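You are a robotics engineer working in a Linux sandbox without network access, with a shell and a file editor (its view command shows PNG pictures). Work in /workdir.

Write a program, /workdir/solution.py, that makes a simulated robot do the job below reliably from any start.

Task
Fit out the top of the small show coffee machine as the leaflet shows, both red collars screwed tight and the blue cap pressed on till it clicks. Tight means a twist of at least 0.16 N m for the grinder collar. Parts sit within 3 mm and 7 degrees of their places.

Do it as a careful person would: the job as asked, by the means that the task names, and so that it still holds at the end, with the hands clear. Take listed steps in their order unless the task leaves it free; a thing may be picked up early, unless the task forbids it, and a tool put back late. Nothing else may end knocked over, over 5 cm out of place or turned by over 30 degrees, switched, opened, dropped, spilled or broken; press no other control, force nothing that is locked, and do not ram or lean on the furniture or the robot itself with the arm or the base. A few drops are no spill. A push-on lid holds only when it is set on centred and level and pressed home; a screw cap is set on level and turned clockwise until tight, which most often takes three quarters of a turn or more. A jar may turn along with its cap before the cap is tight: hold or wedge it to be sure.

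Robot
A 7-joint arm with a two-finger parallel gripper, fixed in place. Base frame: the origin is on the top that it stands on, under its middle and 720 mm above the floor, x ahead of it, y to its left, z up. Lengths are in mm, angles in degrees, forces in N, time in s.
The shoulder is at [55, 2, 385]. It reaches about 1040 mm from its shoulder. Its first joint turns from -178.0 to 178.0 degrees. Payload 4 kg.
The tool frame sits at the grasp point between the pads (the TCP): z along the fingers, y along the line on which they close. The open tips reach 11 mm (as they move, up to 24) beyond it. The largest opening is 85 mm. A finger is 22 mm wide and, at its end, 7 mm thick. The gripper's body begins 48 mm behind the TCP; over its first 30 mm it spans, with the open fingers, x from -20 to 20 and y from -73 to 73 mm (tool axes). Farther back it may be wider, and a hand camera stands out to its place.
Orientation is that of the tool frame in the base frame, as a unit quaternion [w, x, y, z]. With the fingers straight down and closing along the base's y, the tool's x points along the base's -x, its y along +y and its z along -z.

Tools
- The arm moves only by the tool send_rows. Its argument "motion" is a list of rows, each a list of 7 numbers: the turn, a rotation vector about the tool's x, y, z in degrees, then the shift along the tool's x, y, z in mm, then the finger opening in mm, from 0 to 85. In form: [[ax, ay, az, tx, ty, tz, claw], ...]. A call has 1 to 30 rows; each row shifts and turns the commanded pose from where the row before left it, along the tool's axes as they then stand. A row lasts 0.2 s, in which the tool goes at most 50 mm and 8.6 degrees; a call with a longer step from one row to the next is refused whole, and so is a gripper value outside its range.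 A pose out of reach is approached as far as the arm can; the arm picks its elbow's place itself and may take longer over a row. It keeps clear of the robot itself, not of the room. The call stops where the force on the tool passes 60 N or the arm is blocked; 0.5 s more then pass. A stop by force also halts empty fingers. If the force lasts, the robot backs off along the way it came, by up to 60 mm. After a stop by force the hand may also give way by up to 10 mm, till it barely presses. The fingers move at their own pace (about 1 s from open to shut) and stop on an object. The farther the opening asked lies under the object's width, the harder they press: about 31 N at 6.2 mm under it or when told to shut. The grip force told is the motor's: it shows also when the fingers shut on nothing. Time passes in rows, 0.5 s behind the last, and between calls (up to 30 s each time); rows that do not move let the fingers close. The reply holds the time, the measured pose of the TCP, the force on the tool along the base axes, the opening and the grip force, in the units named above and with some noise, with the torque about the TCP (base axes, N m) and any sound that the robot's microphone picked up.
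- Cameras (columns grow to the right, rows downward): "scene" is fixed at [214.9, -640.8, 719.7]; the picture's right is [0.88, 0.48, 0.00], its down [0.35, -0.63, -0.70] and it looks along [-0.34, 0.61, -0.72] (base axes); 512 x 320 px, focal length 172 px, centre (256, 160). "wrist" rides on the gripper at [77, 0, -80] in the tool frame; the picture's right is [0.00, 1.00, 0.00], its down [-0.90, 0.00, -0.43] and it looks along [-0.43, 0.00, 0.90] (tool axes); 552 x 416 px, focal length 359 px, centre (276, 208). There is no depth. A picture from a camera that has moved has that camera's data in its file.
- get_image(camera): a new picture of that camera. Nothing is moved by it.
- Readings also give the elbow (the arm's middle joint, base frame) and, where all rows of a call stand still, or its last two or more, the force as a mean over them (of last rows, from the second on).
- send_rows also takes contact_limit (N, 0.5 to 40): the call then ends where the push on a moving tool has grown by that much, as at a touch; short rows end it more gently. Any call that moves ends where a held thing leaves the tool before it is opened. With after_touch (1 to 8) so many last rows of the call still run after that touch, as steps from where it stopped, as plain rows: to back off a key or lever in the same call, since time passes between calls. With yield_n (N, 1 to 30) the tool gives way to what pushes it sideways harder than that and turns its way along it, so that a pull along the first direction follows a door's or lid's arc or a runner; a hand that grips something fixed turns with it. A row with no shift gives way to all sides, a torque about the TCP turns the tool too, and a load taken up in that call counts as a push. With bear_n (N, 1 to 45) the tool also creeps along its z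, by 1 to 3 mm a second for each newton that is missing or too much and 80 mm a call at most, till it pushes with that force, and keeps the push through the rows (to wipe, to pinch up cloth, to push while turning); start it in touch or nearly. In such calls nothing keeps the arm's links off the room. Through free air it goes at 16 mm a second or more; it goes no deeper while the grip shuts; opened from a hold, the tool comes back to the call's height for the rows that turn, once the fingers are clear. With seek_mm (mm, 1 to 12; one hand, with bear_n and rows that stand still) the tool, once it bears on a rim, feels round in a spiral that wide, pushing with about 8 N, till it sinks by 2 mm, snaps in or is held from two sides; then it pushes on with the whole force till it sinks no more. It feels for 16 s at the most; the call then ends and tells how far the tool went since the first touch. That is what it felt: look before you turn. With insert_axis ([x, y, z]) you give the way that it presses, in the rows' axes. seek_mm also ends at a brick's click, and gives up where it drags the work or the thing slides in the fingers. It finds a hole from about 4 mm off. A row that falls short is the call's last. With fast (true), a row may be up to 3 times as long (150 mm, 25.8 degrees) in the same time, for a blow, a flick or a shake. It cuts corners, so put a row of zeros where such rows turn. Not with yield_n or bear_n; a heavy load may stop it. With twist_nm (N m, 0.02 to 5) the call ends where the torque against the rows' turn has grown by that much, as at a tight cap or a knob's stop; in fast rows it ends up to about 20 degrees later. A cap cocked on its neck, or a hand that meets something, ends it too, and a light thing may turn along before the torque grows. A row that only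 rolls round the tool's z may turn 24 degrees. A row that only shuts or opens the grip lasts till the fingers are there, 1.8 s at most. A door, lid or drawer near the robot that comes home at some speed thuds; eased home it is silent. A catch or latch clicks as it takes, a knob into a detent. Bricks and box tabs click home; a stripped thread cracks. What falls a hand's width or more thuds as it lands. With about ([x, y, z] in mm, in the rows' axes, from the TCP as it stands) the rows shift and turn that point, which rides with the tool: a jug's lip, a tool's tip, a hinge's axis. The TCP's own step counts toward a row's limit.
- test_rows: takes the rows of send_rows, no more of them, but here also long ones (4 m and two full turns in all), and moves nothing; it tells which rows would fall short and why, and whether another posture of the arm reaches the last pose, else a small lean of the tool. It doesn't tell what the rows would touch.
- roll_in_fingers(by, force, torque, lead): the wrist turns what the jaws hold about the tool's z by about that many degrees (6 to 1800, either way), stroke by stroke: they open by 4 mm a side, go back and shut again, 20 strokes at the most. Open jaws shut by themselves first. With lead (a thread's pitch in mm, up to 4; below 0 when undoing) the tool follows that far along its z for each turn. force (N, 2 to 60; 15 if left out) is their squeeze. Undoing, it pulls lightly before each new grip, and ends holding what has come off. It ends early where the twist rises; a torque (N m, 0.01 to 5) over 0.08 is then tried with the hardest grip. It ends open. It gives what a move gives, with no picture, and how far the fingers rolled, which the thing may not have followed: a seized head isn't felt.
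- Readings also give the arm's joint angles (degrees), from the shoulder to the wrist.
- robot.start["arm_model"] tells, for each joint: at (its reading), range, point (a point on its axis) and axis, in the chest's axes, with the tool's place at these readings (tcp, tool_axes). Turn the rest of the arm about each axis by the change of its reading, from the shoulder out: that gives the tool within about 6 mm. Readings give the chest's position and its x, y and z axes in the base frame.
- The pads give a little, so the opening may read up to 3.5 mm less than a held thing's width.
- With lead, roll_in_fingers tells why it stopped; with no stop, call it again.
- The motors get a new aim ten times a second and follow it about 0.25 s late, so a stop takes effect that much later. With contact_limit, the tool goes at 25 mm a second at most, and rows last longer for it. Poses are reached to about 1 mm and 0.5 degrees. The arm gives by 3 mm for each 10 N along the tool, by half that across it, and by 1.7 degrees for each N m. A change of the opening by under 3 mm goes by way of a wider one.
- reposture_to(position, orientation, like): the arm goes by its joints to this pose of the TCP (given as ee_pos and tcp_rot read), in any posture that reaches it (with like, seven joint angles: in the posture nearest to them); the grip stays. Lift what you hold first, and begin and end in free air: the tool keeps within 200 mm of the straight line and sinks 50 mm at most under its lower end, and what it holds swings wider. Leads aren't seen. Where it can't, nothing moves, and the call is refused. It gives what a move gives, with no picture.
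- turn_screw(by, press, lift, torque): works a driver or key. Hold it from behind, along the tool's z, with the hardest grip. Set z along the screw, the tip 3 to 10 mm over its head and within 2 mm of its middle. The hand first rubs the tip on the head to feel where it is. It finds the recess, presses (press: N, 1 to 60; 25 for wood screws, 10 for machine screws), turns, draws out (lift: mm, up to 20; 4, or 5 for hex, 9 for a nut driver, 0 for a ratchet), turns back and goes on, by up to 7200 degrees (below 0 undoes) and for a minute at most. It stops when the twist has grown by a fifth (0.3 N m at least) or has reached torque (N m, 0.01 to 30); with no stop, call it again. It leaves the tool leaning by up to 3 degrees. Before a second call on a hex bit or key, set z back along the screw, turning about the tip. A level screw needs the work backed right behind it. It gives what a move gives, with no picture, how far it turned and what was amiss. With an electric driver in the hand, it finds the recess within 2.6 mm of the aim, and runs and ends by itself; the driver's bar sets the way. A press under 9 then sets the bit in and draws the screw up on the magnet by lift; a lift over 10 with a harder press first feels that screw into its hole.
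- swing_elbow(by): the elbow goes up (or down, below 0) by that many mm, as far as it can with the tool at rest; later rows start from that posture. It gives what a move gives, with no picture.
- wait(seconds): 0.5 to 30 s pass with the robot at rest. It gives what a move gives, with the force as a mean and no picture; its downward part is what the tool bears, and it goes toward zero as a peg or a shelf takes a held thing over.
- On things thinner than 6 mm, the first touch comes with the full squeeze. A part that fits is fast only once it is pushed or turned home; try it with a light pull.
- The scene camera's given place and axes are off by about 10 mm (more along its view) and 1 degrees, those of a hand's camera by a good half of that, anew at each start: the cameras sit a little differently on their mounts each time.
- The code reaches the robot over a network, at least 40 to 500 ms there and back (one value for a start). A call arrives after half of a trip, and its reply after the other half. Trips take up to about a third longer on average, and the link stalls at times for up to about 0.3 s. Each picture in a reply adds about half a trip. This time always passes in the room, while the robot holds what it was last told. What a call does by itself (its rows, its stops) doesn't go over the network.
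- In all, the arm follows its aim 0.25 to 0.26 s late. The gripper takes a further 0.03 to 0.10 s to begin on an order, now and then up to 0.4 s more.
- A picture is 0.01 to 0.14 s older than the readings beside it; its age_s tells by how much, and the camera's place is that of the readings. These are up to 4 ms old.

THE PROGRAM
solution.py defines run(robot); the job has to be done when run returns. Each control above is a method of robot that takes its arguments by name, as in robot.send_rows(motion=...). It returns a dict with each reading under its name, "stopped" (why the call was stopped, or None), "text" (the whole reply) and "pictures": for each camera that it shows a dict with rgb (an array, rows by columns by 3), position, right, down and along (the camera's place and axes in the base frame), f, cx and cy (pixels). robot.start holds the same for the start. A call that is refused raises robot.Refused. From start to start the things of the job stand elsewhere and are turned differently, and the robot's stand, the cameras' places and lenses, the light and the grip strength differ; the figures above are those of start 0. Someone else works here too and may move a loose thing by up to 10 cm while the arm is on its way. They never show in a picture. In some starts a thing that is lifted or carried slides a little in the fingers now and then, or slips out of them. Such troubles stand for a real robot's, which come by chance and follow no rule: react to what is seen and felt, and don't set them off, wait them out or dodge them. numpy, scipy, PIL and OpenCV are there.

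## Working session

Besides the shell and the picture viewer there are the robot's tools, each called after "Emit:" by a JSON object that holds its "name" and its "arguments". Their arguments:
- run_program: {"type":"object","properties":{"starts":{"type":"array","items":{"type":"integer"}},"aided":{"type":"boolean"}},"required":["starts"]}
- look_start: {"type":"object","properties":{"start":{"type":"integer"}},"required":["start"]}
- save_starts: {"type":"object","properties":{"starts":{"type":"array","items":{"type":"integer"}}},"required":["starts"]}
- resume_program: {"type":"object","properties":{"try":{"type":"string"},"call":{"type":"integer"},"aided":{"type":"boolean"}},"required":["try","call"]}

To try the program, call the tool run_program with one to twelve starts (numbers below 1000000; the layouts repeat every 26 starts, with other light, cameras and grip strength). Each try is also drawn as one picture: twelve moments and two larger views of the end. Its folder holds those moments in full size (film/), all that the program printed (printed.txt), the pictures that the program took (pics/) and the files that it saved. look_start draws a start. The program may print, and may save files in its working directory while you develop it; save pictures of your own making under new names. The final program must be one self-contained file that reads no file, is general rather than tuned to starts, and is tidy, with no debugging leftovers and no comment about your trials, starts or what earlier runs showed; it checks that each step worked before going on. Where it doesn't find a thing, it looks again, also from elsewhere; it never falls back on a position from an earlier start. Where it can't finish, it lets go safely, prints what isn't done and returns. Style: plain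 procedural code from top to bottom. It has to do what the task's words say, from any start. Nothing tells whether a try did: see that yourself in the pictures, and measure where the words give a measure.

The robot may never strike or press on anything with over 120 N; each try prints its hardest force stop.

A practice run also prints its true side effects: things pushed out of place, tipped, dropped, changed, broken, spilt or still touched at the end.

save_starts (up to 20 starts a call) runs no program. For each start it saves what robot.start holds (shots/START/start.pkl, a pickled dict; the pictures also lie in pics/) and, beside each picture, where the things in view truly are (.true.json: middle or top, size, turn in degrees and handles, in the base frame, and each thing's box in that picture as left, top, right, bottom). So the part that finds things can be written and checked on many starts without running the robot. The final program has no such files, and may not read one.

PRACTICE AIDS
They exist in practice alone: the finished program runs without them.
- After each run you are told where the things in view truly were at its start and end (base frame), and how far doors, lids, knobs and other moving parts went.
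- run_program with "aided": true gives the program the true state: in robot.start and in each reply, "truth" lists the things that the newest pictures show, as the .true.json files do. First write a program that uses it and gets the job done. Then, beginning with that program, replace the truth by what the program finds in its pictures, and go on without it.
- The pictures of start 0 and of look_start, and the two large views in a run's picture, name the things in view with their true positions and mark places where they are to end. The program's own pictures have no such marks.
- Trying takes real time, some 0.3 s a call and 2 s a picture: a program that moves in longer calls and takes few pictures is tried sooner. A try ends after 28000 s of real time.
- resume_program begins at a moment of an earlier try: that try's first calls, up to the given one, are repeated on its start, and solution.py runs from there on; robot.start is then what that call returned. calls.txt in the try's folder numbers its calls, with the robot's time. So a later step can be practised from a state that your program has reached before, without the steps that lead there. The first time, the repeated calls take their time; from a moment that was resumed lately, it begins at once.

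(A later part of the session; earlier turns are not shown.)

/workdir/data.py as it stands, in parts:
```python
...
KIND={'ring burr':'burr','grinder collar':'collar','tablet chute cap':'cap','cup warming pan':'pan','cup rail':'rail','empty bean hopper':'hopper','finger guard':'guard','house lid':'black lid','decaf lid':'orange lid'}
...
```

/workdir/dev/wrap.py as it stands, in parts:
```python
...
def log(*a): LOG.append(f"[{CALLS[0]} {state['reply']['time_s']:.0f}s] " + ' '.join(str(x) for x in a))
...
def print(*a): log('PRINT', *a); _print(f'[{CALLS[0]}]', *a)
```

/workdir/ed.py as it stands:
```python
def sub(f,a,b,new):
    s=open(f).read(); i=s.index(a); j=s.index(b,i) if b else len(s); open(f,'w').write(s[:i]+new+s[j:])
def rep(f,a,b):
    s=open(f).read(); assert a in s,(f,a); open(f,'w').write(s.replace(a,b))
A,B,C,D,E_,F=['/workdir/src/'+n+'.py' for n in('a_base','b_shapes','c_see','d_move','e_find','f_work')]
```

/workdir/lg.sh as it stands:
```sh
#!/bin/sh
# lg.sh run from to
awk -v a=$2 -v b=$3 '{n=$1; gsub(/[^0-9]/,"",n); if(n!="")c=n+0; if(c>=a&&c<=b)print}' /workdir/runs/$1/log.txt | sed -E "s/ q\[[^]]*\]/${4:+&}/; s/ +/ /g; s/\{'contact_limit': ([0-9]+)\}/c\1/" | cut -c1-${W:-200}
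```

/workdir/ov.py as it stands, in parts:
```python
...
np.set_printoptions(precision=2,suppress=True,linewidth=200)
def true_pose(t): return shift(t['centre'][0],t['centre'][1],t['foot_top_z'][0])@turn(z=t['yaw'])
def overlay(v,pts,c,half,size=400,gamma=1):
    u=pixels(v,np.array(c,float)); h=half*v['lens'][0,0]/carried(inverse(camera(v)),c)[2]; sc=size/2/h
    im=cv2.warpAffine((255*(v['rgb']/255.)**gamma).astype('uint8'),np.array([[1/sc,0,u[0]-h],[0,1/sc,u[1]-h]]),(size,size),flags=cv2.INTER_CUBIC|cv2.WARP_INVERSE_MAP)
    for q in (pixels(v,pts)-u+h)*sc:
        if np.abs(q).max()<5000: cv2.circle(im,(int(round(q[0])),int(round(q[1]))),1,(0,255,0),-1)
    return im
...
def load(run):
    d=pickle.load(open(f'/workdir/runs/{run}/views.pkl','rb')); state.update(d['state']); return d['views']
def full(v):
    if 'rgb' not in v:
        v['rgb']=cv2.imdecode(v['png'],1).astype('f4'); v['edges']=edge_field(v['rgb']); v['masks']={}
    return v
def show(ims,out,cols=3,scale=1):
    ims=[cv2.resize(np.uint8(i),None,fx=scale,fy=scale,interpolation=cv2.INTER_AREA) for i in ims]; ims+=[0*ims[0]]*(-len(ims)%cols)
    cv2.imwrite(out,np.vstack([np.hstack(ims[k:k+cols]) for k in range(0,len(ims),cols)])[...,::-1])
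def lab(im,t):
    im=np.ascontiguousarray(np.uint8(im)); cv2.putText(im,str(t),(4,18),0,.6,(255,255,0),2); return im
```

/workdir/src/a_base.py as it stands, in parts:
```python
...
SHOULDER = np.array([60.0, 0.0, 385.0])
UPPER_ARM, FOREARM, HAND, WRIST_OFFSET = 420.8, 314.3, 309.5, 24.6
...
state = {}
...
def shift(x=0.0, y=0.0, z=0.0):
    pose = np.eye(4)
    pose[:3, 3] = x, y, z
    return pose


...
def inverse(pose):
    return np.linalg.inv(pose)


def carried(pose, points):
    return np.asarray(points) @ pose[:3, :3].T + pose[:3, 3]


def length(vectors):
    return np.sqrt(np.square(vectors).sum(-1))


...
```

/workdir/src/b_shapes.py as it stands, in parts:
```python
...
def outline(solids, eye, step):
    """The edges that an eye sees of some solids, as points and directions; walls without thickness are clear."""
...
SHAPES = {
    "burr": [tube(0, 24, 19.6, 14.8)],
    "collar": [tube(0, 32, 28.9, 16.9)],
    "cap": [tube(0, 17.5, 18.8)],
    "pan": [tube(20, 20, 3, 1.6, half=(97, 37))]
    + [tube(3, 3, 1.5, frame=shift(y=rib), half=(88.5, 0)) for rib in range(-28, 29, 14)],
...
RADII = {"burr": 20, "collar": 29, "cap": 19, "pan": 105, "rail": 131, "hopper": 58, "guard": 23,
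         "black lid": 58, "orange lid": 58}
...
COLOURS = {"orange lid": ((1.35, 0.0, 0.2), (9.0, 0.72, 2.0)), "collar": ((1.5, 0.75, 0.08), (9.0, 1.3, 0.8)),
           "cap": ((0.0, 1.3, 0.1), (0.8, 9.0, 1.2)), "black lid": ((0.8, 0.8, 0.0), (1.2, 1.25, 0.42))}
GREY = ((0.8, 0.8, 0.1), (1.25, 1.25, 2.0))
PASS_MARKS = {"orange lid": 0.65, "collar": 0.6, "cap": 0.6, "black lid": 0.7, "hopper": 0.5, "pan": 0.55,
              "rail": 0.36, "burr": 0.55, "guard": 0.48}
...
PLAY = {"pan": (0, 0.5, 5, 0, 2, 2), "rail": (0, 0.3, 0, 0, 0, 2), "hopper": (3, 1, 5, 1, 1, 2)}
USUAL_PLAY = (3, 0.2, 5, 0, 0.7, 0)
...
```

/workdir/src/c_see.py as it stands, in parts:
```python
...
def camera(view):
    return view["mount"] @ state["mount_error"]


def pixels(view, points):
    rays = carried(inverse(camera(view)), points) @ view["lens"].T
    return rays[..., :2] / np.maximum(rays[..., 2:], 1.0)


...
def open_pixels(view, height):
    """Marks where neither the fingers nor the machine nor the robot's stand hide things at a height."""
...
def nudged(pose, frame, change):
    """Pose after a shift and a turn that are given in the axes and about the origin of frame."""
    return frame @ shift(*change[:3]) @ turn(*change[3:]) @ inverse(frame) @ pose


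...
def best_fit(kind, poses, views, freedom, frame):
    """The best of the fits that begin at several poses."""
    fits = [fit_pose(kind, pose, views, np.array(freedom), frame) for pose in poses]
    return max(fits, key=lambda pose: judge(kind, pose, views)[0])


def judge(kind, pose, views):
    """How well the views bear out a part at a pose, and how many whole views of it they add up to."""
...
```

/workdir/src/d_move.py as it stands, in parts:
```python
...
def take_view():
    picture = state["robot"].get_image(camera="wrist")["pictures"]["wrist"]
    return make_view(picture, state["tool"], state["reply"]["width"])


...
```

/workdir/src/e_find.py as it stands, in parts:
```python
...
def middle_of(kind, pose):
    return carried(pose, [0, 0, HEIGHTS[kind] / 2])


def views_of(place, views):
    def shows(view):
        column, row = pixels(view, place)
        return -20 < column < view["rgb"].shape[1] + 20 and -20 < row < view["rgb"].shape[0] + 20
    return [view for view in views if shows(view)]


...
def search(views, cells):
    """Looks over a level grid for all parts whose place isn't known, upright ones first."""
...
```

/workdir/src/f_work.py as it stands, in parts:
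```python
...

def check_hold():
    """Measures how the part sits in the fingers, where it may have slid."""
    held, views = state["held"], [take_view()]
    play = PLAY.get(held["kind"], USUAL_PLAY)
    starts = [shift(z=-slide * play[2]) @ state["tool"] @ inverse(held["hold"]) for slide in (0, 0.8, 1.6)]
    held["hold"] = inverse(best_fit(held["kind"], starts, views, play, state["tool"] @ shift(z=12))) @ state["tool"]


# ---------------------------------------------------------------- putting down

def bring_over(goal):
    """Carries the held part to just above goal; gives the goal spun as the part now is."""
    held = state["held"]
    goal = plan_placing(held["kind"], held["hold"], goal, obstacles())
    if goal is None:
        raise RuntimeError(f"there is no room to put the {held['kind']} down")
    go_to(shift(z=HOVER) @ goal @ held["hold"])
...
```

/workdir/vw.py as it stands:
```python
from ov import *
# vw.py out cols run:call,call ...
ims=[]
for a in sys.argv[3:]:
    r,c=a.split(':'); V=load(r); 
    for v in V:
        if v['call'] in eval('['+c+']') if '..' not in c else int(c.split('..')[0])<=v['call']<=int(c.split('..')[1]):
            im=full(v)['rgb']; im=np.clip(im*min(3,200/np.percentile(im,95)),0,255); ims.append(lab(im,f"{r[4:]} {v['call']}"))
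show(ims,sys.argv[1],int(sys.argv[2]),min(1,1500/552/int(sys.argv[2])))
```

```bash
cd /workdir && W=170 ./lg.sh 020_start42 286 296; W=170 ./lg.sh 020_start42 297 420 | grep -v "^ \." | cut -c1-200; W=170 ./lg.sh 020_start42 410 416;  W=170 ./lg.sh 020_start42 490 497; echo; W=170 ./lg.sh 020_start45 268 274; echo;  W=170 ./lg.sh 020_start50 287 292
```

```text
 .286 684s fit/put_on/pick/go_to/travel send8 p[ 312.6 -211.5 180.6] F[ 0.4 0.6 -0.1] tz-0.04 w21.4 
[287 684s] place hopper [ 275.3 -254.8 43. ] [('empty bean hopper', [275.0, -254.0, 43.0], 0, -6.0)]
 .288 687s fit/put_on/pick/move send6 c8 p[ 312.2 -211.7 129.1] F[ 0.3 0. -0.4] tz0.0 w21.4 
[289 687s] place hopper [ 275.2 -254.6 43. ] [('empty bean hopper', [275.0, -254.0, 43.0], 0, -6.0)]
 .290 689s fit/put_on/pick/move send1 c8 p[ 311.2 -211.8 120.2] F[-0.1 -0.7 -0.4] tz0.0 w21.4 
 .291 691s fit/put_on/pick/move send8 c8 p[ 311.2 -212. 92. ] F[0.9 0.1 0.6] tz0.02 w21.4 
[292 691s] place hopper [ 275.1 -254.7 43. ] [('empty bean hopper', [275.0, -254.0, 43.0], 0, -6.0)]
 .293 692s fit/put_on/pick/set_fingers send1 p[ 311.4 -212.1 92.2] F[0.3 0.2 0.2] tz0.01 w4.3 
 .294 695s fit/put_on/pick/move send10 p[ 311.6 -213.5 162.2] F[0. 0.1 0.1] tz0.0 w0.2 stopped in row 10: the held thing left the tool; the commanded pose is now the meas
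[294 692s] !! ['stopped in row 10: the held thing left the tool; the commanded pose is now the measured one']
[294 695s] PRINT house hopper: the hopper slipped out of the fingers
 .295 697s _run_module_as_main/_run_code/move send5 c10 p[ 311.1 -213.2 201.8] F[ 0.6 -0.2 0.2] tz0.0 w0.2 
 .296 699s fit/put_on/find/look_round/look_at/travel send9 p[ 304.5 -192.3 281.7] F[-0.4 -0.2 1.3] tz-0.01 w85.0 
[306 718s] place hopper [ 282.3 -245. 38. ] [('empty bean hopper', [282.0, -245.0, 39.0], 52, -17.0)]
[306 718s] plan hopper ([0.38, 0.32, -0.87], 22, array([40., 35.]))
[311 727s] place hopper [ 282.2 -244. 38. ] [('empty bean hopper', [282.0, -245.0, 39.0], 52, -17.0)]
[313 730s] place hopper [ 282. -244. 38.] [('empty bean hopper', [282.0, -245.0, 39.0], 52, -17.0)]
[316 733s] place hopper [ 282. -243.9 38. ] [('empty bean hopper', [282.0, -245.0, 39.0], 52, -17.0)]
[327 757s] hold hopper w 5.4 change [1.2 0.1 2.5] tilt [0.3] err [-2.1 1.8 0.3] true tilt 4
[332 764s] hold hopper w 5.4 change [ 0.8 -0.1 -0.4] tilt [0.9] err [-1.3 2.1 -0.2] true tilt 5
[337 770s] hold hopper w 5.4 change [ 0.2 -0.4 -0.7] tilt [0.4] err [-1.3 1.8 -0.9] true tilt 4
[354 793s] hold hopper w 5.4 change [0.2 0. 0.4] tilt [0.2] err [-1.1 2. -0.7] true tilt 4
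[386 836s] hold hopper w 5.4 change [ 0.3 0.2 -0.1] tilt [0.4] err [-0.5 1.7 -0.2] true tilt 4
[386 836s] PRINT house hopper: the hopper did not go into its seat
[396 857s] hold hopper w 5.4 change [-0.6 -0.3 -1. ] tilt [1.2] err [ 2. -2.2 -0.6] true tilt 5
[401 867s] PRINT set down hopper [ 260. -250.]
[405 875s] place hopper [ 259.4 -249.4 43. ] [('empty bean hopper', [256.0, -245.0, 43.0], 0, -63.0)]
[405 875s] plan hopper ([-0.0, -0.0, -1.0], 22, array([40., 35.]))
[408 880s] place hopper [ 258.6 -248.6 43. ] [('empty bean hopper', [256.0, -245.0, 43.0], 0, -63.0)]
[410 883s] place hopper [ 258.3 -248.6 43. ] [('empty bean hopper', [256.0, -245.0, 43.0], 0, -63.0)]
[413 886s] place hopper [ 258.6 -248.4 43. ] [('empty bean hopper', [256.0, -245.0, 43.0], 0, -63.0)]
[415 890s] PRINT house hopper: the hopper slipped out of the fingers
[410 883s] place hopper [ 258.3 -248.6 43. ] [('empty bean hopper', [256.0, -245.0, 43.0], 0, -63.0)]
 .411 884s fit/put_on/pick/move send1 c8 p[ 208.7 -275.5 120.1] F[-0.3 0.3 -0.2] tz0.03 w21.6 
 .412 886s fit/put_on/pick/move send7 c8 p[ 208.2 -274.9 92.2] F[ 0. -0.9 -0.9] tz-0.02 w21.6 
[413 886s] place hopper [ 258.6 -248.4 43. ] [('empty bean hopper', [256.0, -245.0, 43.0], 0, -63.0)]
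 .414 887s fit/put_on/pick/set_fingers send1 p[ 208.2 -275. 92.5] F[ 0.3 -0.3 0.4] tz0.01 w3.6 
 .415 890s fit/put_on/pick/move send9 p[ 208.6 -275.8 183.2] F[ 0.3 -0.4 -0.3] tz0.01 w0.0 thud 
[415 890s] PRINT house hopper: the hopper slipped out of the fingers
 .416 891s _run_module_as_main/_run_code/move send5 c10 p[ 208.5 -275.7 185.3] F[0.7 0.7 1.1] tz0.01 w0.0 stopped in row 2: the held thing left the tool; the commanded po
 .490 1029s fit/put_on/pick/move send6 c8 p[ 372.4 -246.7 95.5] F[ 0.3 -0.1 -0.5] tz0.02 w33.8 
[491 1029s] place guard [ 390.4 -237.6 28. ] [('finger guard', [390.0, -237.0, 28.0], 0, 173.0)]
 .492 1030s fit/put_on/pick/move send1 c8 p[ 375.1 -247.9 89.1] F[0. 0.3 0.1] tz0.03 w33.8 
 .493 1032s fit/put_on/pick/move send7 c8 p[ 383.9 -241.4 63.2] F[0. 0.3 0.6] tz-0.01 w33.8 
[494 1032s] place guard [ 390.4 -237.5 28. ] [('finger guard', [390.0, -237.0, 28.0], 0, 173.0)]
 .495 1033s fit/put_on/pick/set_fingers send1 p[ 383.9 -241.1 63. ] F[-0.2 0.3 0.3] tz-0.01 w14.0 
 .496 1036s fit/put_on/pick/move send10 p[ 356.6 -256.2 132.6] F[ 0. -0.3 -0.2] tz0.0 w0.0 stopped in row 10: the held thing left the tool; the commanded pose is now the 
[496 1033s] !! ['stopped in row 10: the held thing left the tool; the commanded pose is now the measured one']
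[496 1036s] PRINT house guard: the guard slipped out of the fingers
 .497 1038s _run_module_as_main/_run_code/move send5 c10 p[ 342.8 -264.4 169.9] F[ 0.5 -0.2 -0.1] tz0.02 w0.0 

[268 704s] place rail [494.9 410.5 29. ] [('cup rail', [495.0, 409.0, 29.0], 0, -90.0)]
 .269 705s fit/put_on/pick/move send1 c8 p[494.4 410.3 90.1] F[ 0.2 0.5 -0.1] tz0.01 w33.4 
 .270 707s fit/put_on/pick/move send7 c8 p[495.2 409.2 61.9] F[0.2 1. 0.2] tz0.0 w33.4 
[271 707s] place rail [494.8 410.5 29. ] [('cup rail', [495.0, 409.0, 29.0], 0, -90.0)]
 .272 710s fit/put_on/pick/set_fingers send1 p[495.2 409.3 62.4] F[-1.4 0.3 0. ] tz-0.09 w11.5 
 .273 712s fit/put_on/pick/move send10 p[495.5 411.4 120.9] F[0.7 0. 0.3] tz0.02 w0.2 stopped in row 8: the held thing left the tool; the commanded pose is now the measur
[273 710s] !! ['stopped in row 8: the held thing left the tool; the commanded pose is now the measured one']
[273 712s] PRINT cup rail: the rail slipped out of the fingers
 .274 714s _run_module_as_main/_run_code/move send5 c10 p[496. 410.9 161.1] F[ 0.4 1.2 -0.3] tz0.02 w0.2 

 .287 783s fit/put_on/pick/move send1 c8 p[461.3 406. 90.5] F[0.1 0.3 0.1] tz-0.02 w34.2 
 .288 785s fit/put_on/pick/move send8 c8 p[461.7 406. 61.9] F[0.1 0.5 0.9] tz-0.01 w34.2 
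[289 785s] place rail [460.7 406.2 29. ] [('cup rail', [461.0, 407.0, 29.0], 0, -127.0)]
 .290 788s fit/put_on/pick/set_fingers send1 p[461.6 406.4 62. ] F[-0.5 0.3 0.1] tz0.0 w11.4 
 .291 790s fit/put_on/pick/move send10 p[461.8 406.7 128.7] F[0.5 0.3 1. ] tz-0.02 w0.0 stopped in row 9: the held thing left the tool; the commanded pose is now the meas
[291 788s] !! ['stopped in row 9: the held thing left the tool; the commanded pose is now the measured one']
[291 790s] PRINT cup rail: the rail slipped out of the fingers
 .292 793s _run_module_as_main/_run_code/move send5 c10 p[460.8 406.2 168.1] F[-0.4 -0.4 -0.2] tz0.0 w0.0 
```

```bash
cd /workdir && export OMP_NUM_THREADS=1 OPENBLAS_NUM_THREADS=1 && grep -h "survey \[" runs/020_start50/log.txt | cut -c1-420 | head -3; W=190 ./lg.sh 020_start50 430 500 q | grep -v "repo0" | cut -c1-200 | awk 'NR<12 || /^\[/ || /^ \.47[2-8]/'; python3 vw.py pics/a.png 4 020_start50:434..600
```

```text
[81 181s] survey [('orange lid', 178, 524, 1.02), ('collar', 251, -305, 1.0), ('collar', 370, 591, 1.0), ('cap', 374, -278, 1.01), ('black lid', 253, -438, 1.03), ('hopper', 296, -136, 0.8), ('hopper', 86, 290, 0.79), ('pan', 472, -110, 0.83), ('rail', 461, 406, 0.67), ('burr', 450, -285, 0.79), ('burr', 333, 465, 0.77), ('guard', 208, 389, 0.65)] missing ['guard'] clutter [(-86, -404, 197), (-64, -422, 182), (-38, -
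[432 1066s] survey [('orange lid', 178, 524, 1.01), ('black lid', 253, -438, 1.02), ('guard', 208, 389, 0.64)] missing ['guard'] clutter [(-100, -416, 200), (-84, -412, 199), (-50, -432, 174), (-20, -454, 152), (-52, -358, 151), (6, -474, 133), (28, -488, 121), (-28, -312, 113), (-16, -278, 91), (-100, 706, 84), (84, -498, 79), (-12, -244, 71), (-100, 560, 71), (-70, 714, 67), (-100, 672, 64), (-100, 586, 60), (-100,
[528 1256s] survey [('orange lid', 178, 524, 1.01), ('black lid', 253, -437, 1.02), ('guard', 267, 357, 0.66)] missing ['guard'] clutter [(-76, -414, 190), (-100, -414, 188), (-52, -432, 175), (-20, -452, 152), (-46, -366, 148), (8, -472, 133), (38, -488, 113), (-24, -320, 112), (-14, -288, 92), (-100, 706, 84), (-6, -258, 76), (-100, 562, 71), (-70, 712, 67), (-100, 672, 64), (100, -502, 64), (-6, -230, 62), (-100, 
 .430 1064s put_on/find/survey/look_at/travel send7 p[135.3 373.1 355.1] F[ 0.5 -0.2 -0.1] tz0.02 w85.2 q[ 51 12 -31 105 6 60 10] 
[432 1066s] survey [('orange lid', 178, 524, 1.01), ('black lid', 253, -438, 1.02), ('guard', 208, 389, 0.64)] missing ['guard'] clutter [(-100, -416, 200), (-84, -412, 199), (-50, -432, 174
 .433 1070s fit/put_on/pick/look_at/travel send5 p[216. 407.5 322.7] F[-0.5 -0.3 -0.4] tz0.01 w85.2 q[ 70 13 2 111 -2 42 2] 
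[434 1070s] place guard [208.2 389.2 28. ] [('finger guard', [208.0, 390.0, 28.0], 0, -94.0)]
[434 1070s] plan guard ([0.0, -0.0, -1.0], 34, array([40. , 26.4]))
 .435 1073s fit/put_on/pick/go_to/travel send8 p[207.2 388.7 152. ] F[ 0.2 -0.3 0.3] tz0.0 w34.1 q[ 71 36 3 112 -4 32 4] 
[436 1073s] place guard [208.1 389.2 28. ] [('finger guard', [208.0, 390.0, 28.0], 0, -94.0)]
 .437 1077s fit/put_on/pick/move send6 c8 p[207.6 388.7 96.5] F[0.2 0. 0. ] tz-0.01 w34.1 q[ 70 43 2 113 -4 25 5] 
[438 1077s] PRINT house guard: the guard is no longer where it was
 .439 1080s _run_module_as_main/_run_code/move send5 c10 p[208.1 389.3 136.7] F[ 0.3 0.6 -0.9] tz-0.03 w34.1 q[ 71 38 2 112 -3 31 4] 
 .440 1084s fit/put_on/find/look_round/look_at/travel send10 p[192.9 379.7 290.1] F[-0.3 0. -0.2] tz0.0 w85.4 q[ 84 17 7 111 10 47 -31] 
 .473 1149s put_on/find/survey/look_at/travel send5 p[ 154.3 -190.2 300.3] F[-1.2 0.1 0.7] tz-0.01 w85.4 q[-61 6 10 124 -5 64 -13] 
 .475 1152s put_on/find/survey/look_at/travel send8 p[ 210.4 -153.7 314.3] F[-0.4 0.1 -0.1] tz-0.03 w85.4 q[-46 -1 -2 127 2 60 -29] 
 .476 1154s put_on/find/survey/look_at/travel send8 p[ 254.9 -109.3 335.2] F[-0.9 0.7 0. ] tz-0.01 w85.4 q[-37 -8 -13 128 5 58 -39] stopped in row 8: the arm was blocked (arm near the robot'
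[476 1152s] !! ["stopped in row 8: the arm was blocked (arm near the robot's body); the commanded pose is now the measured one"]
[476 1154s] PRINT house guard: the arm was stopped on its way (stopped in row 8: the arm was blocked (arm near the robot's body); the commanded pose is now the measured one)
 .477 1157s _run_module_as_main/_run_code/move send5 c10 p[ 255.2 -107.4 357.4] F[-0.2 0.7 1. ] tz-0.02 w85.4 q[-32 -10 -9 125 5 63 -39] stopped in row 4: the arm was blocked (arm near the r
 .478 1160s put_on/find/survey/look_at/travel send10 p[357.5 -31.7 534.8] F[ 0.1 -0.4 0. ] tz-0.01 w85.4 q[-22 -1 -15 84 0 97 -33] 
```

View /workdir/pics/a.png

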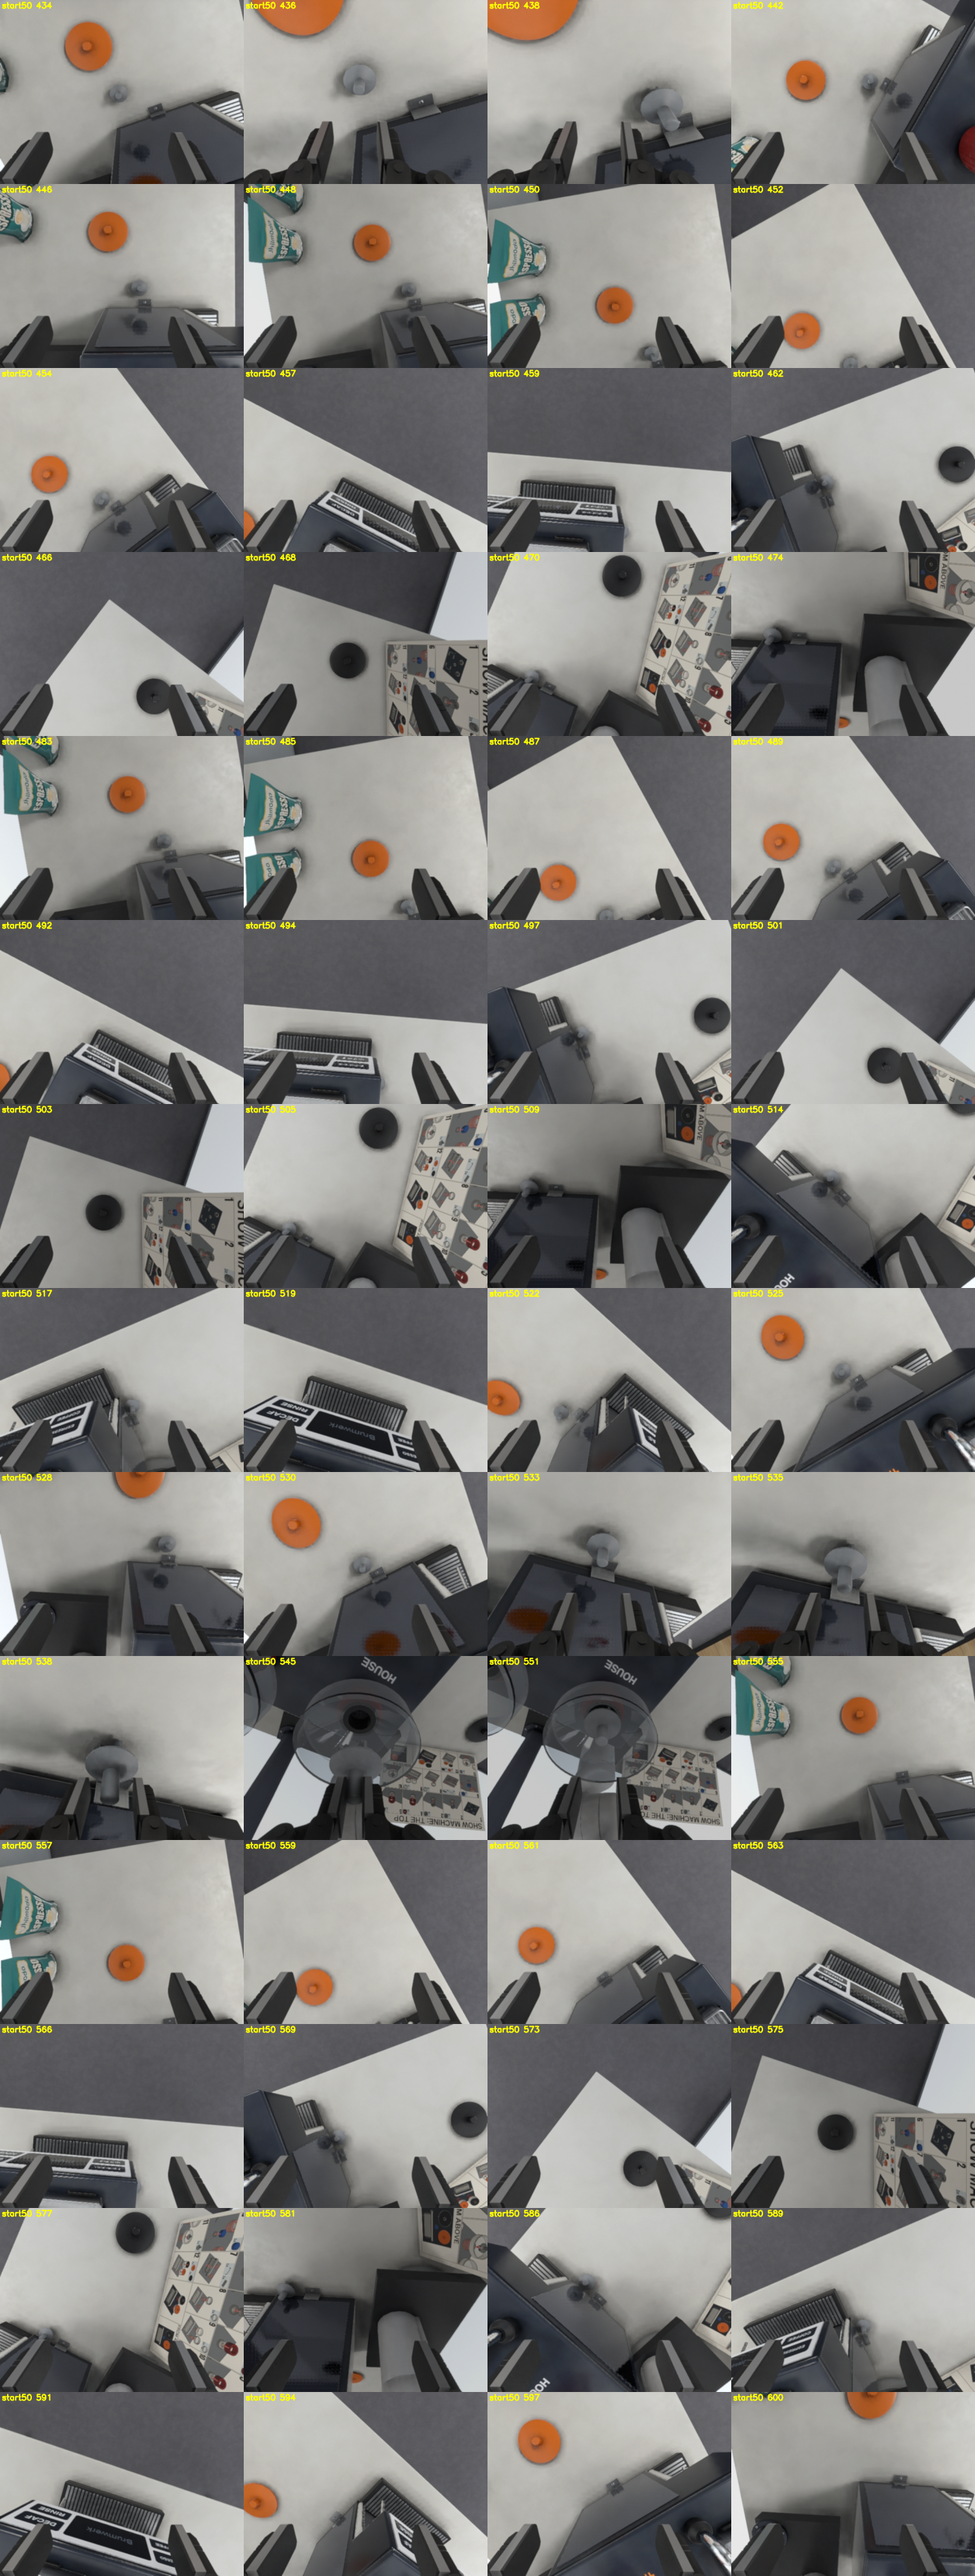

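```bash
cd /workdir && export OMP_NUM_THREADS=1 OPENBLAS_NUM_THREADS=1 && cat > t_hold.py <<'EOF'
from ov import *
from multiprocessing import Pool
def one(r):
    V=load(r); out=[]; last=None
    for v in V:
        if v['who'][0]!='check_hold': last=None; continue
        if last: continue
        last=1; h=v['held']; k=h['kind']; full(v); P=v['tool']@inverse(h['hold'])
        T=[t for t in v['truth'] or [] if KIND.get(t['name'])==k and length(middle_of(k,P)-t['centre'])<40]
        if not T: continue
        t=T[0]; play=np.array(PLAY.get(k,USUAL_PLAY),float); fr=v['tool']@shift(z=12)
        a=best_fit(k,[shift(z=-s*play[2])@P for s in (0,.8,1.6)],[v],play,fr)
        loose=play+[0,0,0,4*(play[3]>0),6*(play[4]>0),0]
        b=best_fit(k,[nudged(a,fr,[0,0,0,0,p,0]) for p in (0,-6,6)],[v],loose,fr)
        f=lambda Q:(judge(k,Q,[v])[0],length((middle_of(k,Q)-t['centre'])[:2]),(middle_of(k,Q)-t['centre'])[2],np.degrees(np.arccos(min(1,Q[2,2]))))
        out.append((k,r,v['call'],t['tilt'],*f(a),*f(b)))
    return out
if __name__=='__main__':
    R=sum(Pool(2).map(one,[d[5:] for p in sys.argv[1:] for d in sorted(glob.glob(f'runs/{p}*'))]),[])
    for k in PASS_MARKS:
        L=[x for x in R if x[0]==k and x[3]<3]; a=np.array([x[4:] for x in L])
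        print(k,len(a),'tight mark min/med',a[:,0].min().round(2),np.median(a[:,0]).round(2),'xy,z,tilt max',abs(a[:,1:4]).max(0),'| loose gain max',(a[:,4]-a[:,0]).max().round(3),abs(a[:,5:]).max(0),'mean',abs(a[:,5:]).mean(0))
    for x in R:
        if x[3]>=3: print(x[:4],np.array(x[4:]))
EOF
python3 t_hold.py 019 020
```

```text
orange lid 8 tight mark min/med 0.96 0.99 xy,z,tilt max [1.27 0.57 0.88] | loose gain max 0.005 [1.34 0.61 1.25] mean [0.75 0.32 0.75]
collar 25 tight mark min/med 0.73 0.86 xy,z,tilt max [2.16 1.56 1.38] | loose gain max 0.028 [2.05 1.58 2.58] mean [0.71 0.83 0.64]
cap 12 tight mark min/med 0.92 0.99 xy,z,tilt max [0.91 2.05 1.06] | loose gain max 0.012 [0.96 1.87 6.41] mean [0.52 0.56 1.15]
black lid 8 tight mark min/med 0.87 0.96 xy,z,tilt max [0.96 0.56 0.39] | loose gain max 0.005 [0.98 0.59 0.53] mean [0.66 0.25 0.37]
hopper 23 tight mark min/med 0.37 0.8 xy,z,tilt max [3.13 2.09 2.24] | loose gain max 0.253 [1.12 5.76 3.19] mean [0.55 0.76 0.66]
pan 14 tight mark min/med 1.01 1.04 xy,z,tilt max [1.6  1.06 0.46] | loose gain max 0.007 [1.6  1.04 0.54] mean [0.55 0.63 0.25]
rail 12 tight mark min/med 0.0 0.0 xy,z,tilt max [1.86 5.   0.52] | loose gain max 0.855 [3.89 5.21 6.01] mean [1.64 1.07 1.71]
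burr 29 tight mark min/med 0.8 0.93 xy,z,tilt max [1.2  0.83 0.84] | loose gain max 0.064 [1.3  0.82 1.86] mean [0.68 0.32 0.66]
guard 21 tight mark min/med 0.4 0.85 xy,z,tilt max [1.2  1.92 0.64] | loose gain max 0.088 [2.33 3.91 3.12] mean [0.56 0.86 1.29]
('hopper', '020_start42', 327, 4) [0.43 2.78 0.31 0.31 0.79 0.39 0.36 3.77]
('burr', '020_start47', 122, 40) [ 0.11  8.97 -1.45  0.29  0.13  9.08 -0.79  4.21]
('burr', '020_start47', 177, 33) [  0.39   3.57 -10.33   0.64   0.4    2.87 -10.53   2.33]
```

```bash
cd /workdir && export OMP_NUM_THREADS=1 OPENBLAS_NUM_THREADS=1 && python3 - <<'EOF'
from ed import *
sub(F,'def check_hold','# ---------------------------------------------------------------- putting down','''def check_hold():
    """Measures how the part sits in the fingers, where it may have slid or, more rarely, pivoted."""
    held, views = state["held"], [take_view()]
    kind, pads, pose = held["kind"], state["tool"] @ shift(z=12), state["tool"] @ inverse(held["hold"])
    play = PLAY.get(kind, USUAL_PLAY)
    best = best_fit(kind, [shift(z=-slide * play[2]) @ pose for slide in (0, 0.8, 1.6)], views, play, pads)
    mark, looks, _ = judge(kind, best, views)
    if looks and mark < 0.7:
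        starts = [nudged(shift(z=-slide) @ pose, pads, (along, 0, 0, 0, pivot, 0))
                  for pivot in range(-60, 61, 12) for slide in (0, 7, 14) for along in (-5, 0, 5)]
        pivoted = best_fit(kind, starts, views, (4, 1, 5, 4, 8, 2), pads)
        best = pivoted if judge(kind, pivoted, views)[0] > max(mark + 0.15, 0.55) else best
    held["hold"] = inverse(best) @ state["tool"]


''')
EOF
cat > t_hold.py <<'EOF'
from ov import *
from multiprocessing import Pool
def one(r):
    global take_view
    import ov
    V=load(r); out=[]; last=None
    for v in V:
        if v['who'][0]!='check_hold': last=None; continue
        if last: continue
        last=1; h=v['held']; k=h['kind']; full(v); P=v['tool']@inverse(h['hold'])
        T=[t for t in v['truth'] or [] if KIND.get(t['name'])==k and length(middle_of(k,P)-t['centre'])<40]
        if not T: continue
        t=T[0]; ov.take_view=lambda: v; state.update(held=dict(h),tool=v['tool']); t0=time.time(); check_hold(); Q=v['tool']@inverse(state['held']['hold'])
        m=judge(k,Q,[v])[0]; tilt=np.degrees(np.arccos(min(1,Q[2,2])))
        if k!='rail' and (m<.72 or t['tilt']>2 or tilt>2):
            print(k,r,v['call'],'mark %.2f'%m,'err',middle_of(k,Q)-t['centre'],'tilt %.1f'%tilt,t['tilt'],'%.1fs'%(time.time()-t0),flush=True)
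            out.append(lab(overlay(v,carried(Q,outline(SHAPES[k],carried(inverse(Q),camera(v)[:3,3]),3)[0]),middle_of(k,Q),RADII[k]*1.2+20,250,.7),f"{r[9:]} {v['call']}"))
    return out
if __name__=='__main__':
    show(sum(Pool(2).map(one,[d[5:] for p in sys.argv[1:] for d in sorted(glob.glob(f'runs/{p}*'))]),[])[:12],'pics/a.png',6)
EOF
python3 t_hold.py 019 020
```

```text
guard 020_start37 357 mark 0.58 err [-0.26 -0.03 -0.32] tilt 0.1 0 2.9s
guard 020_start37 387 mark 0.64 err [4.82 4.3  9.91] tilt 32.1 0 3.0s
guard 020_start40 347 mark 0.63 err [-0.05  0.39 -0.24] tilt 0.2 0 2.9s
guard 020_start41 340 mark 0.57 err [-0.42 -0.34 -0.1 ] tilt 0.4 0 3.0s
hopper 020_start42 327 mark 0.80 err [-0.09 -0.45 -0.22] tilt 3.7 4 5.3s
guard 020_start44 409 mark 0.60 err [-1.19 -0.09 -0.56] tilt 0.3 1 3.1s
hopper 020_start42 446 mark 0.47 err [ 0.61  0.05 -0.1 ] tilt 1.1 2 5.6s
burr 020_start47 122 mark 1.05 err [-3.49 -0.97 -3.32] tilt 41.5 40 2.5s
burr 020_start47 177 mark 0.94 err [0.57 0.75 0.11] tilt 29.2 33 2.5s
guard 020_start49 367 mark 0.63 err [-0.21  0.05 -0.54] tilt 0.2 0 2.7s
guard 020_start50 545 mark 0.51 err [-0.39 -0.28 -1.39] tilt 0.2 0 2.9s
```

View /workdir/pics/a.png

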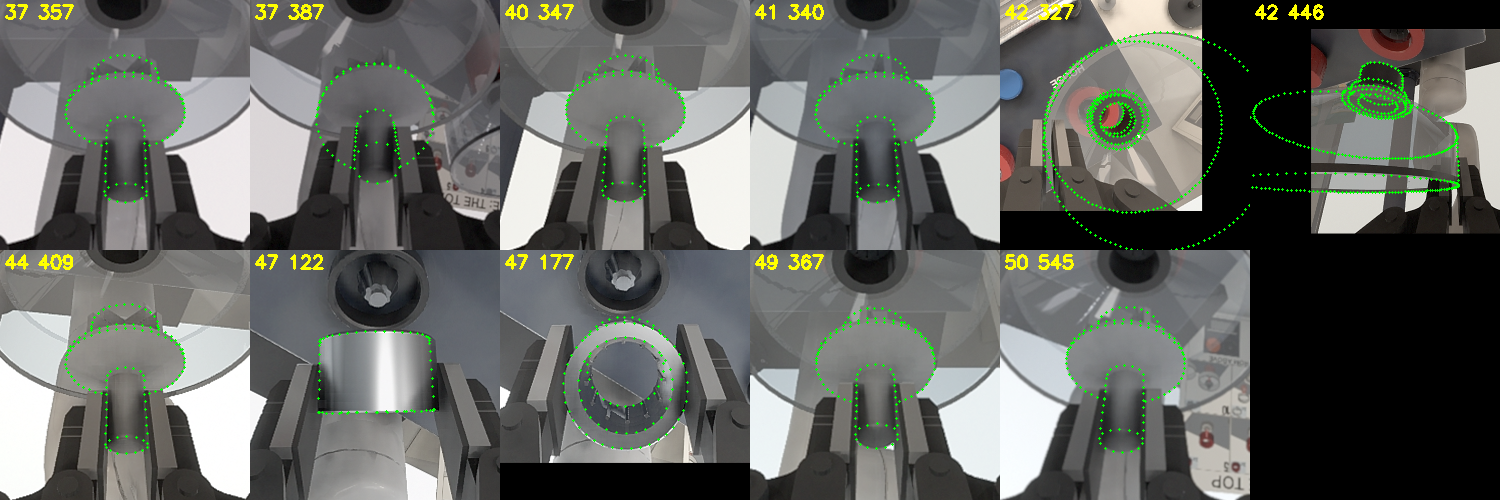

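```bash
cd /workdir && export OMP_NUM_THREADS=1 OPENBLAS_NUM_THREADS=1 && python3 - <<'EOF'
from ed import *
rep(F,'max(mark + 0.15, 0.55)','max(mark + 0.15, 0.74)')
rep(B,'(1.2, 1.25, 0.42)','(1.2, 1.25, 0.7)')
from ov import *
V=load('020_start42'); ims=[]; c=np.array([449,-186,18.])
for v in V:
    if 497<v['call']<640 and views_of(c,[full(v)]) and len(ims)<6 and open_pixels(v,16)[tuple(np.clip(pixels(v,c)[::-1].astype(int),0,415))]:
        print(v['call'],[(t['centre'],t['tilt'],t['yaw'],t.get('foot_top_z')) for t in v['truth'] if t['name']=='finger guard' and t['tilt']]); ims.append(overlay(v,c[None],c,50,250))
show(ims,'pics/a.png',6)
print([t for t in v['truth'] or [] ][:1])
EOF
```

```text
501 [([449.0, -186.0, 18.0], 116, 113.0, [-18.0, 55.0])]
506 [([449.0, -186.0, 18.0], 116, 113.0, [-18.0, 55.0])]
525 [([449.0, -186.0, 18.0], 116, 113.0, [-18.0, 55.0])]
527 [([449.0, -186.0, 18.0], 116, 113.0, [-18.0, 55.0])]
535 [([449.0, -186.0, 18.0], 116, 113.0, [-18.0, 55.0])]
542 [([449.0, -186.0, 18.0], 116, 113.0, [-18.0, 55.0])]
[{'name': 'cup warming pan', 'centre': [411.0, 49.0, 300.0], 'size': [200.0, 80.0, 20.0], 'yaw': -90.0, 'tilt': 0, 'foot_top_z': [290.0, 310.0]}]
```

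View /workdir/pics/a.png

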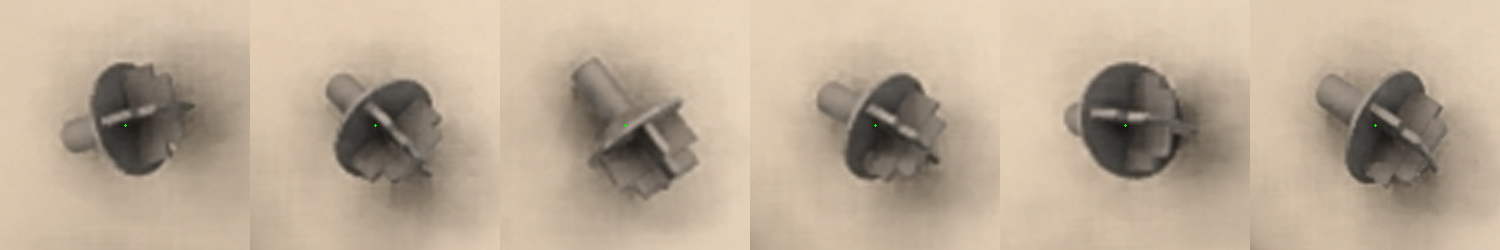

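```bash
cd /workdir && export OMP_NUM_THREADS=1 OPENBLAS_NUM_THREADS=1 && cat > /tmp/t3.py <<'EOF'
import sys,re; sys.path.insert(0,'/workdir')
from ov import *
R=[]
for f in glob.glob('runs/0[12]*/log.txt'):
    for l in open(f):
        m=re.search(r' q\[([^\]]*)\]',l)
        if m:
            q=np.array(m.group(1).split(),float)
            e=SHOULDER+Rotation.from_euler('ZYZ',q[:3],degrees=True).apply([0,-18,UPPER_ARM])
            R.append((round(length(e[:2]-[-95,137])),f[5:-8],l.split()[0],q.astype(int).tolist(),'BLOCK' if 'blocked' in l else ''))
R.sort(); seen={}
for r in R[:400]:
    if seen.setdefault(r[1],0)<3 or r[4]: print(r)
    seen[r[1]]+=1
    if r[0]>150: break
EOF
python3 /tmp/t3.py; grep -h REFUSED runs/020*/log.txt | cut -d' ' -f3- | sort | uniq -c; cat t_plan.py
```

```text
(41, '020_start42', '.611', [-33, -32, 54, 141, 54, 48, -65], '')
(41, '020_start42', '.665', [-33, -32, 54, 141, 54, 49, -64], '')
(83, '020_start42', '.664', [-30, -21, 44, 130, 27, 49, -32], '')
(84, '020_start45', '.376', [-25, -23, -2, 115, -8, 84, 63], '')
(86, '018_start1', '.68', [-22, -27, -18, 119, 16, 78, -71], '')
(86, '018_start5', '.74', [-22, -27, -18, 120, 16, 77, -71], '')
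(86, '020_start45', '.381', [-24, -23, -1, 121, -8, 78, 64], '')
(87, '020_start43', '.338', [-23, -24, -2, 123, -8, 75, 52], '')
(87, '020_start45', '.382', [-23, -24, 0, 113, -8, 87, 63], '')
(90, '019_start5', '.394', [-22, -24, -5, 115, 11, 80, -54], '')
(90, '020_start43', '.342', [-22, -24, 0, 113, -7, 86, 52], '')
(91, '018_start6', '.292', [-21, -25, -14, 116, -14, 64, 20], '')
(92, '019_start5', '.388', [-22, -23, -4, 117, 12, 76, -54], '')
(92, '019_start5', '.393', [-22, -23, -6, 123, 12, 70, -57], '')
(92, '020_start43', '.336', [-22, -23, -2, 115, -7, 83, 50], '')
(98, '020_start41', '.393', [-24, -19, -10, 105, -3, 94, 15], '')
(103, '018_start9', '.275', [-18, -22, -16, 111, -6, 90, 23], '')
(103, '020_start37', '.121', [-26, -17, -12, 124, -4, 73, 15], '')
(105, '020_start49', '.417', [-21, -19, -8, 105, -3, 94, 14], '')
(106, '018_start6', '.307', [-17, -22, -15, 111, -6, 90, 22], '')
(106, '018_start6', '.332', [-17, -22, -15, 111, -6, 91, 23], '')
(106, '020_start49', '.302', [-17, -22, -15, 112, -5, 90, 23], '')
(107, '019_start24', '.160', [-21, -17, -31, 122, -9, 74, 24], '')
(107, '020_start38', '.345', [-16, -25, -10, 126, -9, 71, 28], '')
(107, '020_start38', '.346', [-16, -25, -10, 126, -9, 71, 28], '')
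(107, '020_start38', '.347', [-16, -26, -9, 122, -8, 76, 29], '')
(109, '020_start40', '.399', [-21, -18, -8, 104, -2, 94, 13], '')
(109, '020_start49', '.123', [-23, -17, -11, 124, -3, 73, 14], '')
(109, '020_start50', '.512', [-22, -17, -18, 129, 6, 56, -44], '')
(110, '020_start37', '.285', [-26, -16, -2, 108, -1, 87, 35], '')
(110, '020_start50', '.679', [-24, -16, -19, 129, 6, 55, -44], '')
(111, '016_start7', '.135', [-20, -18, -8, 120, -3, 77, 13], '')
(111, '020_start50', '.727', [-21, -17, -18, 129, 6, 56, -45], '')
(112, '018_start8', '.307', [-15, -22, -14, 111, -5, 90, 22], '')
(112, '019_start24', '.411', [-19, -18, -16, 109, -5, 89, 14], '')
(113, '016_start7', '.125', [-21, -17, -10, 124, -3, 73, 13], '')
(113, '018_start7', '.70', [-21, -17, -10, 125, -3, 72, 13], '')
(114, '015_start0', '.372', [-24, -16, 0, 108, 0, 87, 34], '')
(115, '015_start0', '.440', [-17, -19, -6, 112, -2, 87, 12], '')
(115, '018_start7', '.79', [-15, -31, -25, 120, 6, 78, -52], 'BLOCK')
(115, '020_start41', '.116', [-20, -17, -9, 124, -2, 73, 12], '')
(116, '015_start0', '.383', [-23, -16, 0, 106, 0, 90, 33], '')
(116, '020_start37', '.287', [-26, -15, -2, 115, -1, 80, 34], '')
(116, '020_start40', '.288', [-23, -16, 0, 108, 0, 87, 33], '')
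(116, '020_start41', '.282', [-26, -15, -2, 108, 0, 87, 34], '')
(117, '018_start7', '.80', [-15, -32, -26, 113, 6, 86, -52], '')
(119, '016_start7', '.136', [-20, -16, -8, 126, -3, 70, 13], '')
(121, '018_start8', '.129', [-19, -16, -8, 124, -2, 72, 12], '')
(121, '020_start40', '.290', [-23, -15, 0, 115, 0, 80, 33], '')
(126, '018_start10', '.45', [-41, -12, 16, 117, 5, 60, -6], '')
(126, '018_start9', '.47', [-33, -13, 22, 118, 8, 59, -9], '')
(127, '016_start8', '.35', [-26, -14, 28, 118, 9, 60, -11], '')
(127, '018_start2', '.70', [-11, -30, -25, 120, 9, 78, -59], 'BLOCK')
(127, '020_start44', '.142', [-14, -18, 15, 120, 5, 72, -3], '')
(127, '020_start44', '.144', [-14, -18, 15, 120, 5, 72, -3], '')
(127, '020_start46', '.196', [-24, -13, -13, 132, -3, 61, -148], '')
(128, '016_start2', '.35', [-38, -12, 18, 117, 6, 59, -7], '')
(128, '018_start10', '.128', [-21, -13, -23, 132, -6, 61, -148], '')
(128, '019_start24', '.63', [-15, -16, -13, 129, 8, 56, -48], '')
(129, '018_start2', '.71', [-11, -31, -26, 113, 8, 86, -58], '')
(129, '018_start8', '.296', [-21, -15, 38, 136, -4, 34, 31], '')
(130, '019_start12', '.44', [-35, -12, 20, 117, 6, 60, -8], '')
(130, '020_start46', '.227', [-29, -13, 24, 117, 8, 60, -11], '')
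(130, '020_start46', '.325', [-35, -12, 20, 117, 7, 60, -8], '')
(131, '016_start4', '.36', [-34, -12, 21, 117, 7, 60, -8], '')
(131, '016_start6', '.35', [-43, -11, 14, 117, 5, 60, -6], '')
(131, '018_start10', '.366', [-8, -23, -18, 111, -7, 92, 31], '')
(132, '018_start2', '.47', [-33, -12, 22, 117, 7, 59, -8], '')
(132, '018_start9', '.265', [-29, -12, 4, 136, 27, 39, -59], '')
(133, '016_start1', '.102', [-10, -18, -11, 121, -3, 76, 10], '')
(133, '020_start44', '.252', [-12, -17, 4, 125, -3, 58, 16], '')
(134, '018_start9', '.289', [-9, -30, -22, 110, 9, 87, -57], 'BLOCK')
(134, '019_start20', '.46', [-31, -12, 24, 117, 8, 60, -9], '')
(135, '016_start1', '.91', [-10, -17, -12, 125, -4, 72, 10], '')
(137, '020_start47', '.48', [-23, -13, 29, 117, 10, 60, -12], '')
(138, '016_start1', '.122', [-24, -12, 9, 121, 2, 70, 2], '')
(138, '016_start4', '.30', [-16, -14, 9, 122, 5, 46, -6], '')
(138, '018_start6', '.316', [-8, -30, -22, 110, 10, 87, -57], 'BLOCK')
(138, '018_start8', '.316', [-8, -30, -22, 110, 10, 87, -58], 'BLOCK')
(138, '020_start50', '.477', [-32, -10, -9, 125, 5, 63, -39], 'BLOCK')
(139, '016_start6', '.29', [-35, -10, 0, 120, 0, 45, 0], '')
(140, '016_start4', '.123', [-8, -17, -11, 124, -3, 73, 18], '')
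(140, '018_start5', '.13', [-10, -16, 6, 125, -1, 64, 16], '')
(141, '016_start2', '.160', [-15, -13, -6, 132, -1, 60, -80], '')
(141, '018_start1', '.60', [-22, -12, 10, 122, 2, 70, 0], '')
(141, '018_start1', '.66', [-22, -12, 11, 118, 2, 74, 1], '')
(141, '019_start12', '.123', [-15, -14, 22, 130, 6, 58, -10], '')
(141, '019_start20', '.56', [-23, -12, 16, 130, 6, 46, -6], '')
     16 REFUSED reposture_to it found no way there; nothing moved
from ov import *
lay=pickle.load(open('layouts.pkl','rb'))
def setup(s):
    ym,L=lay[s]; state.update(machine=shift(327,ym),fitted=[],held=None,loose=[],clutter=[])
    for t in L:
        if t['name'] in KIND:
            P=true_pose(t) if not t['tilt'] else shift(*t['centre'])@turn(z=-58)@turn(x=53)@shift(z=-43)
            state['loose'].append(dict(kind=KIND[t['name']],pose=P))
        else: state['clutter'].append(tube(0,t['size'][2],0.,frame=true_pose(t),half=np.array(t['size'][:2])/2))
def one(s):
    setup(s); o=[]; t0=time.time()
    for kind,name,place in STEPS:
        goal=seat_pose(kind,place); part=min([p for p in state['loose'] if p['kind']==kind],key=lambda part: np.sign(place[1]) * -part["pose"][1, 3])
        p=plan_picking(part,goal,obstacles(part))
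        if not p: o.append(f'**{name} {part["pose"][:2,3].astype(int)}')
        else:
            sl=np.degrees(np.arccos(-p[0][2,2])); c=np.ravel(clearances([p[1]],obstacles(part),p[2]))
            if sl>20 or c[1]<10 or c[0]<5: o.append(f'{name} {sl:.0f}deg {c.astype(int)}')
        forget(part); state['fitted'].append(dict(kind=kind,pose=goal))
    return f'{s} y{lay[s][0]} {time.time()-t0:.0f}s '+'; '.join(o)
if __name__=='__main__':
    from multiprocessing import Pool
    print('\n'.join(Pool(2).map(one,eval(sys.argv[1]))))
```

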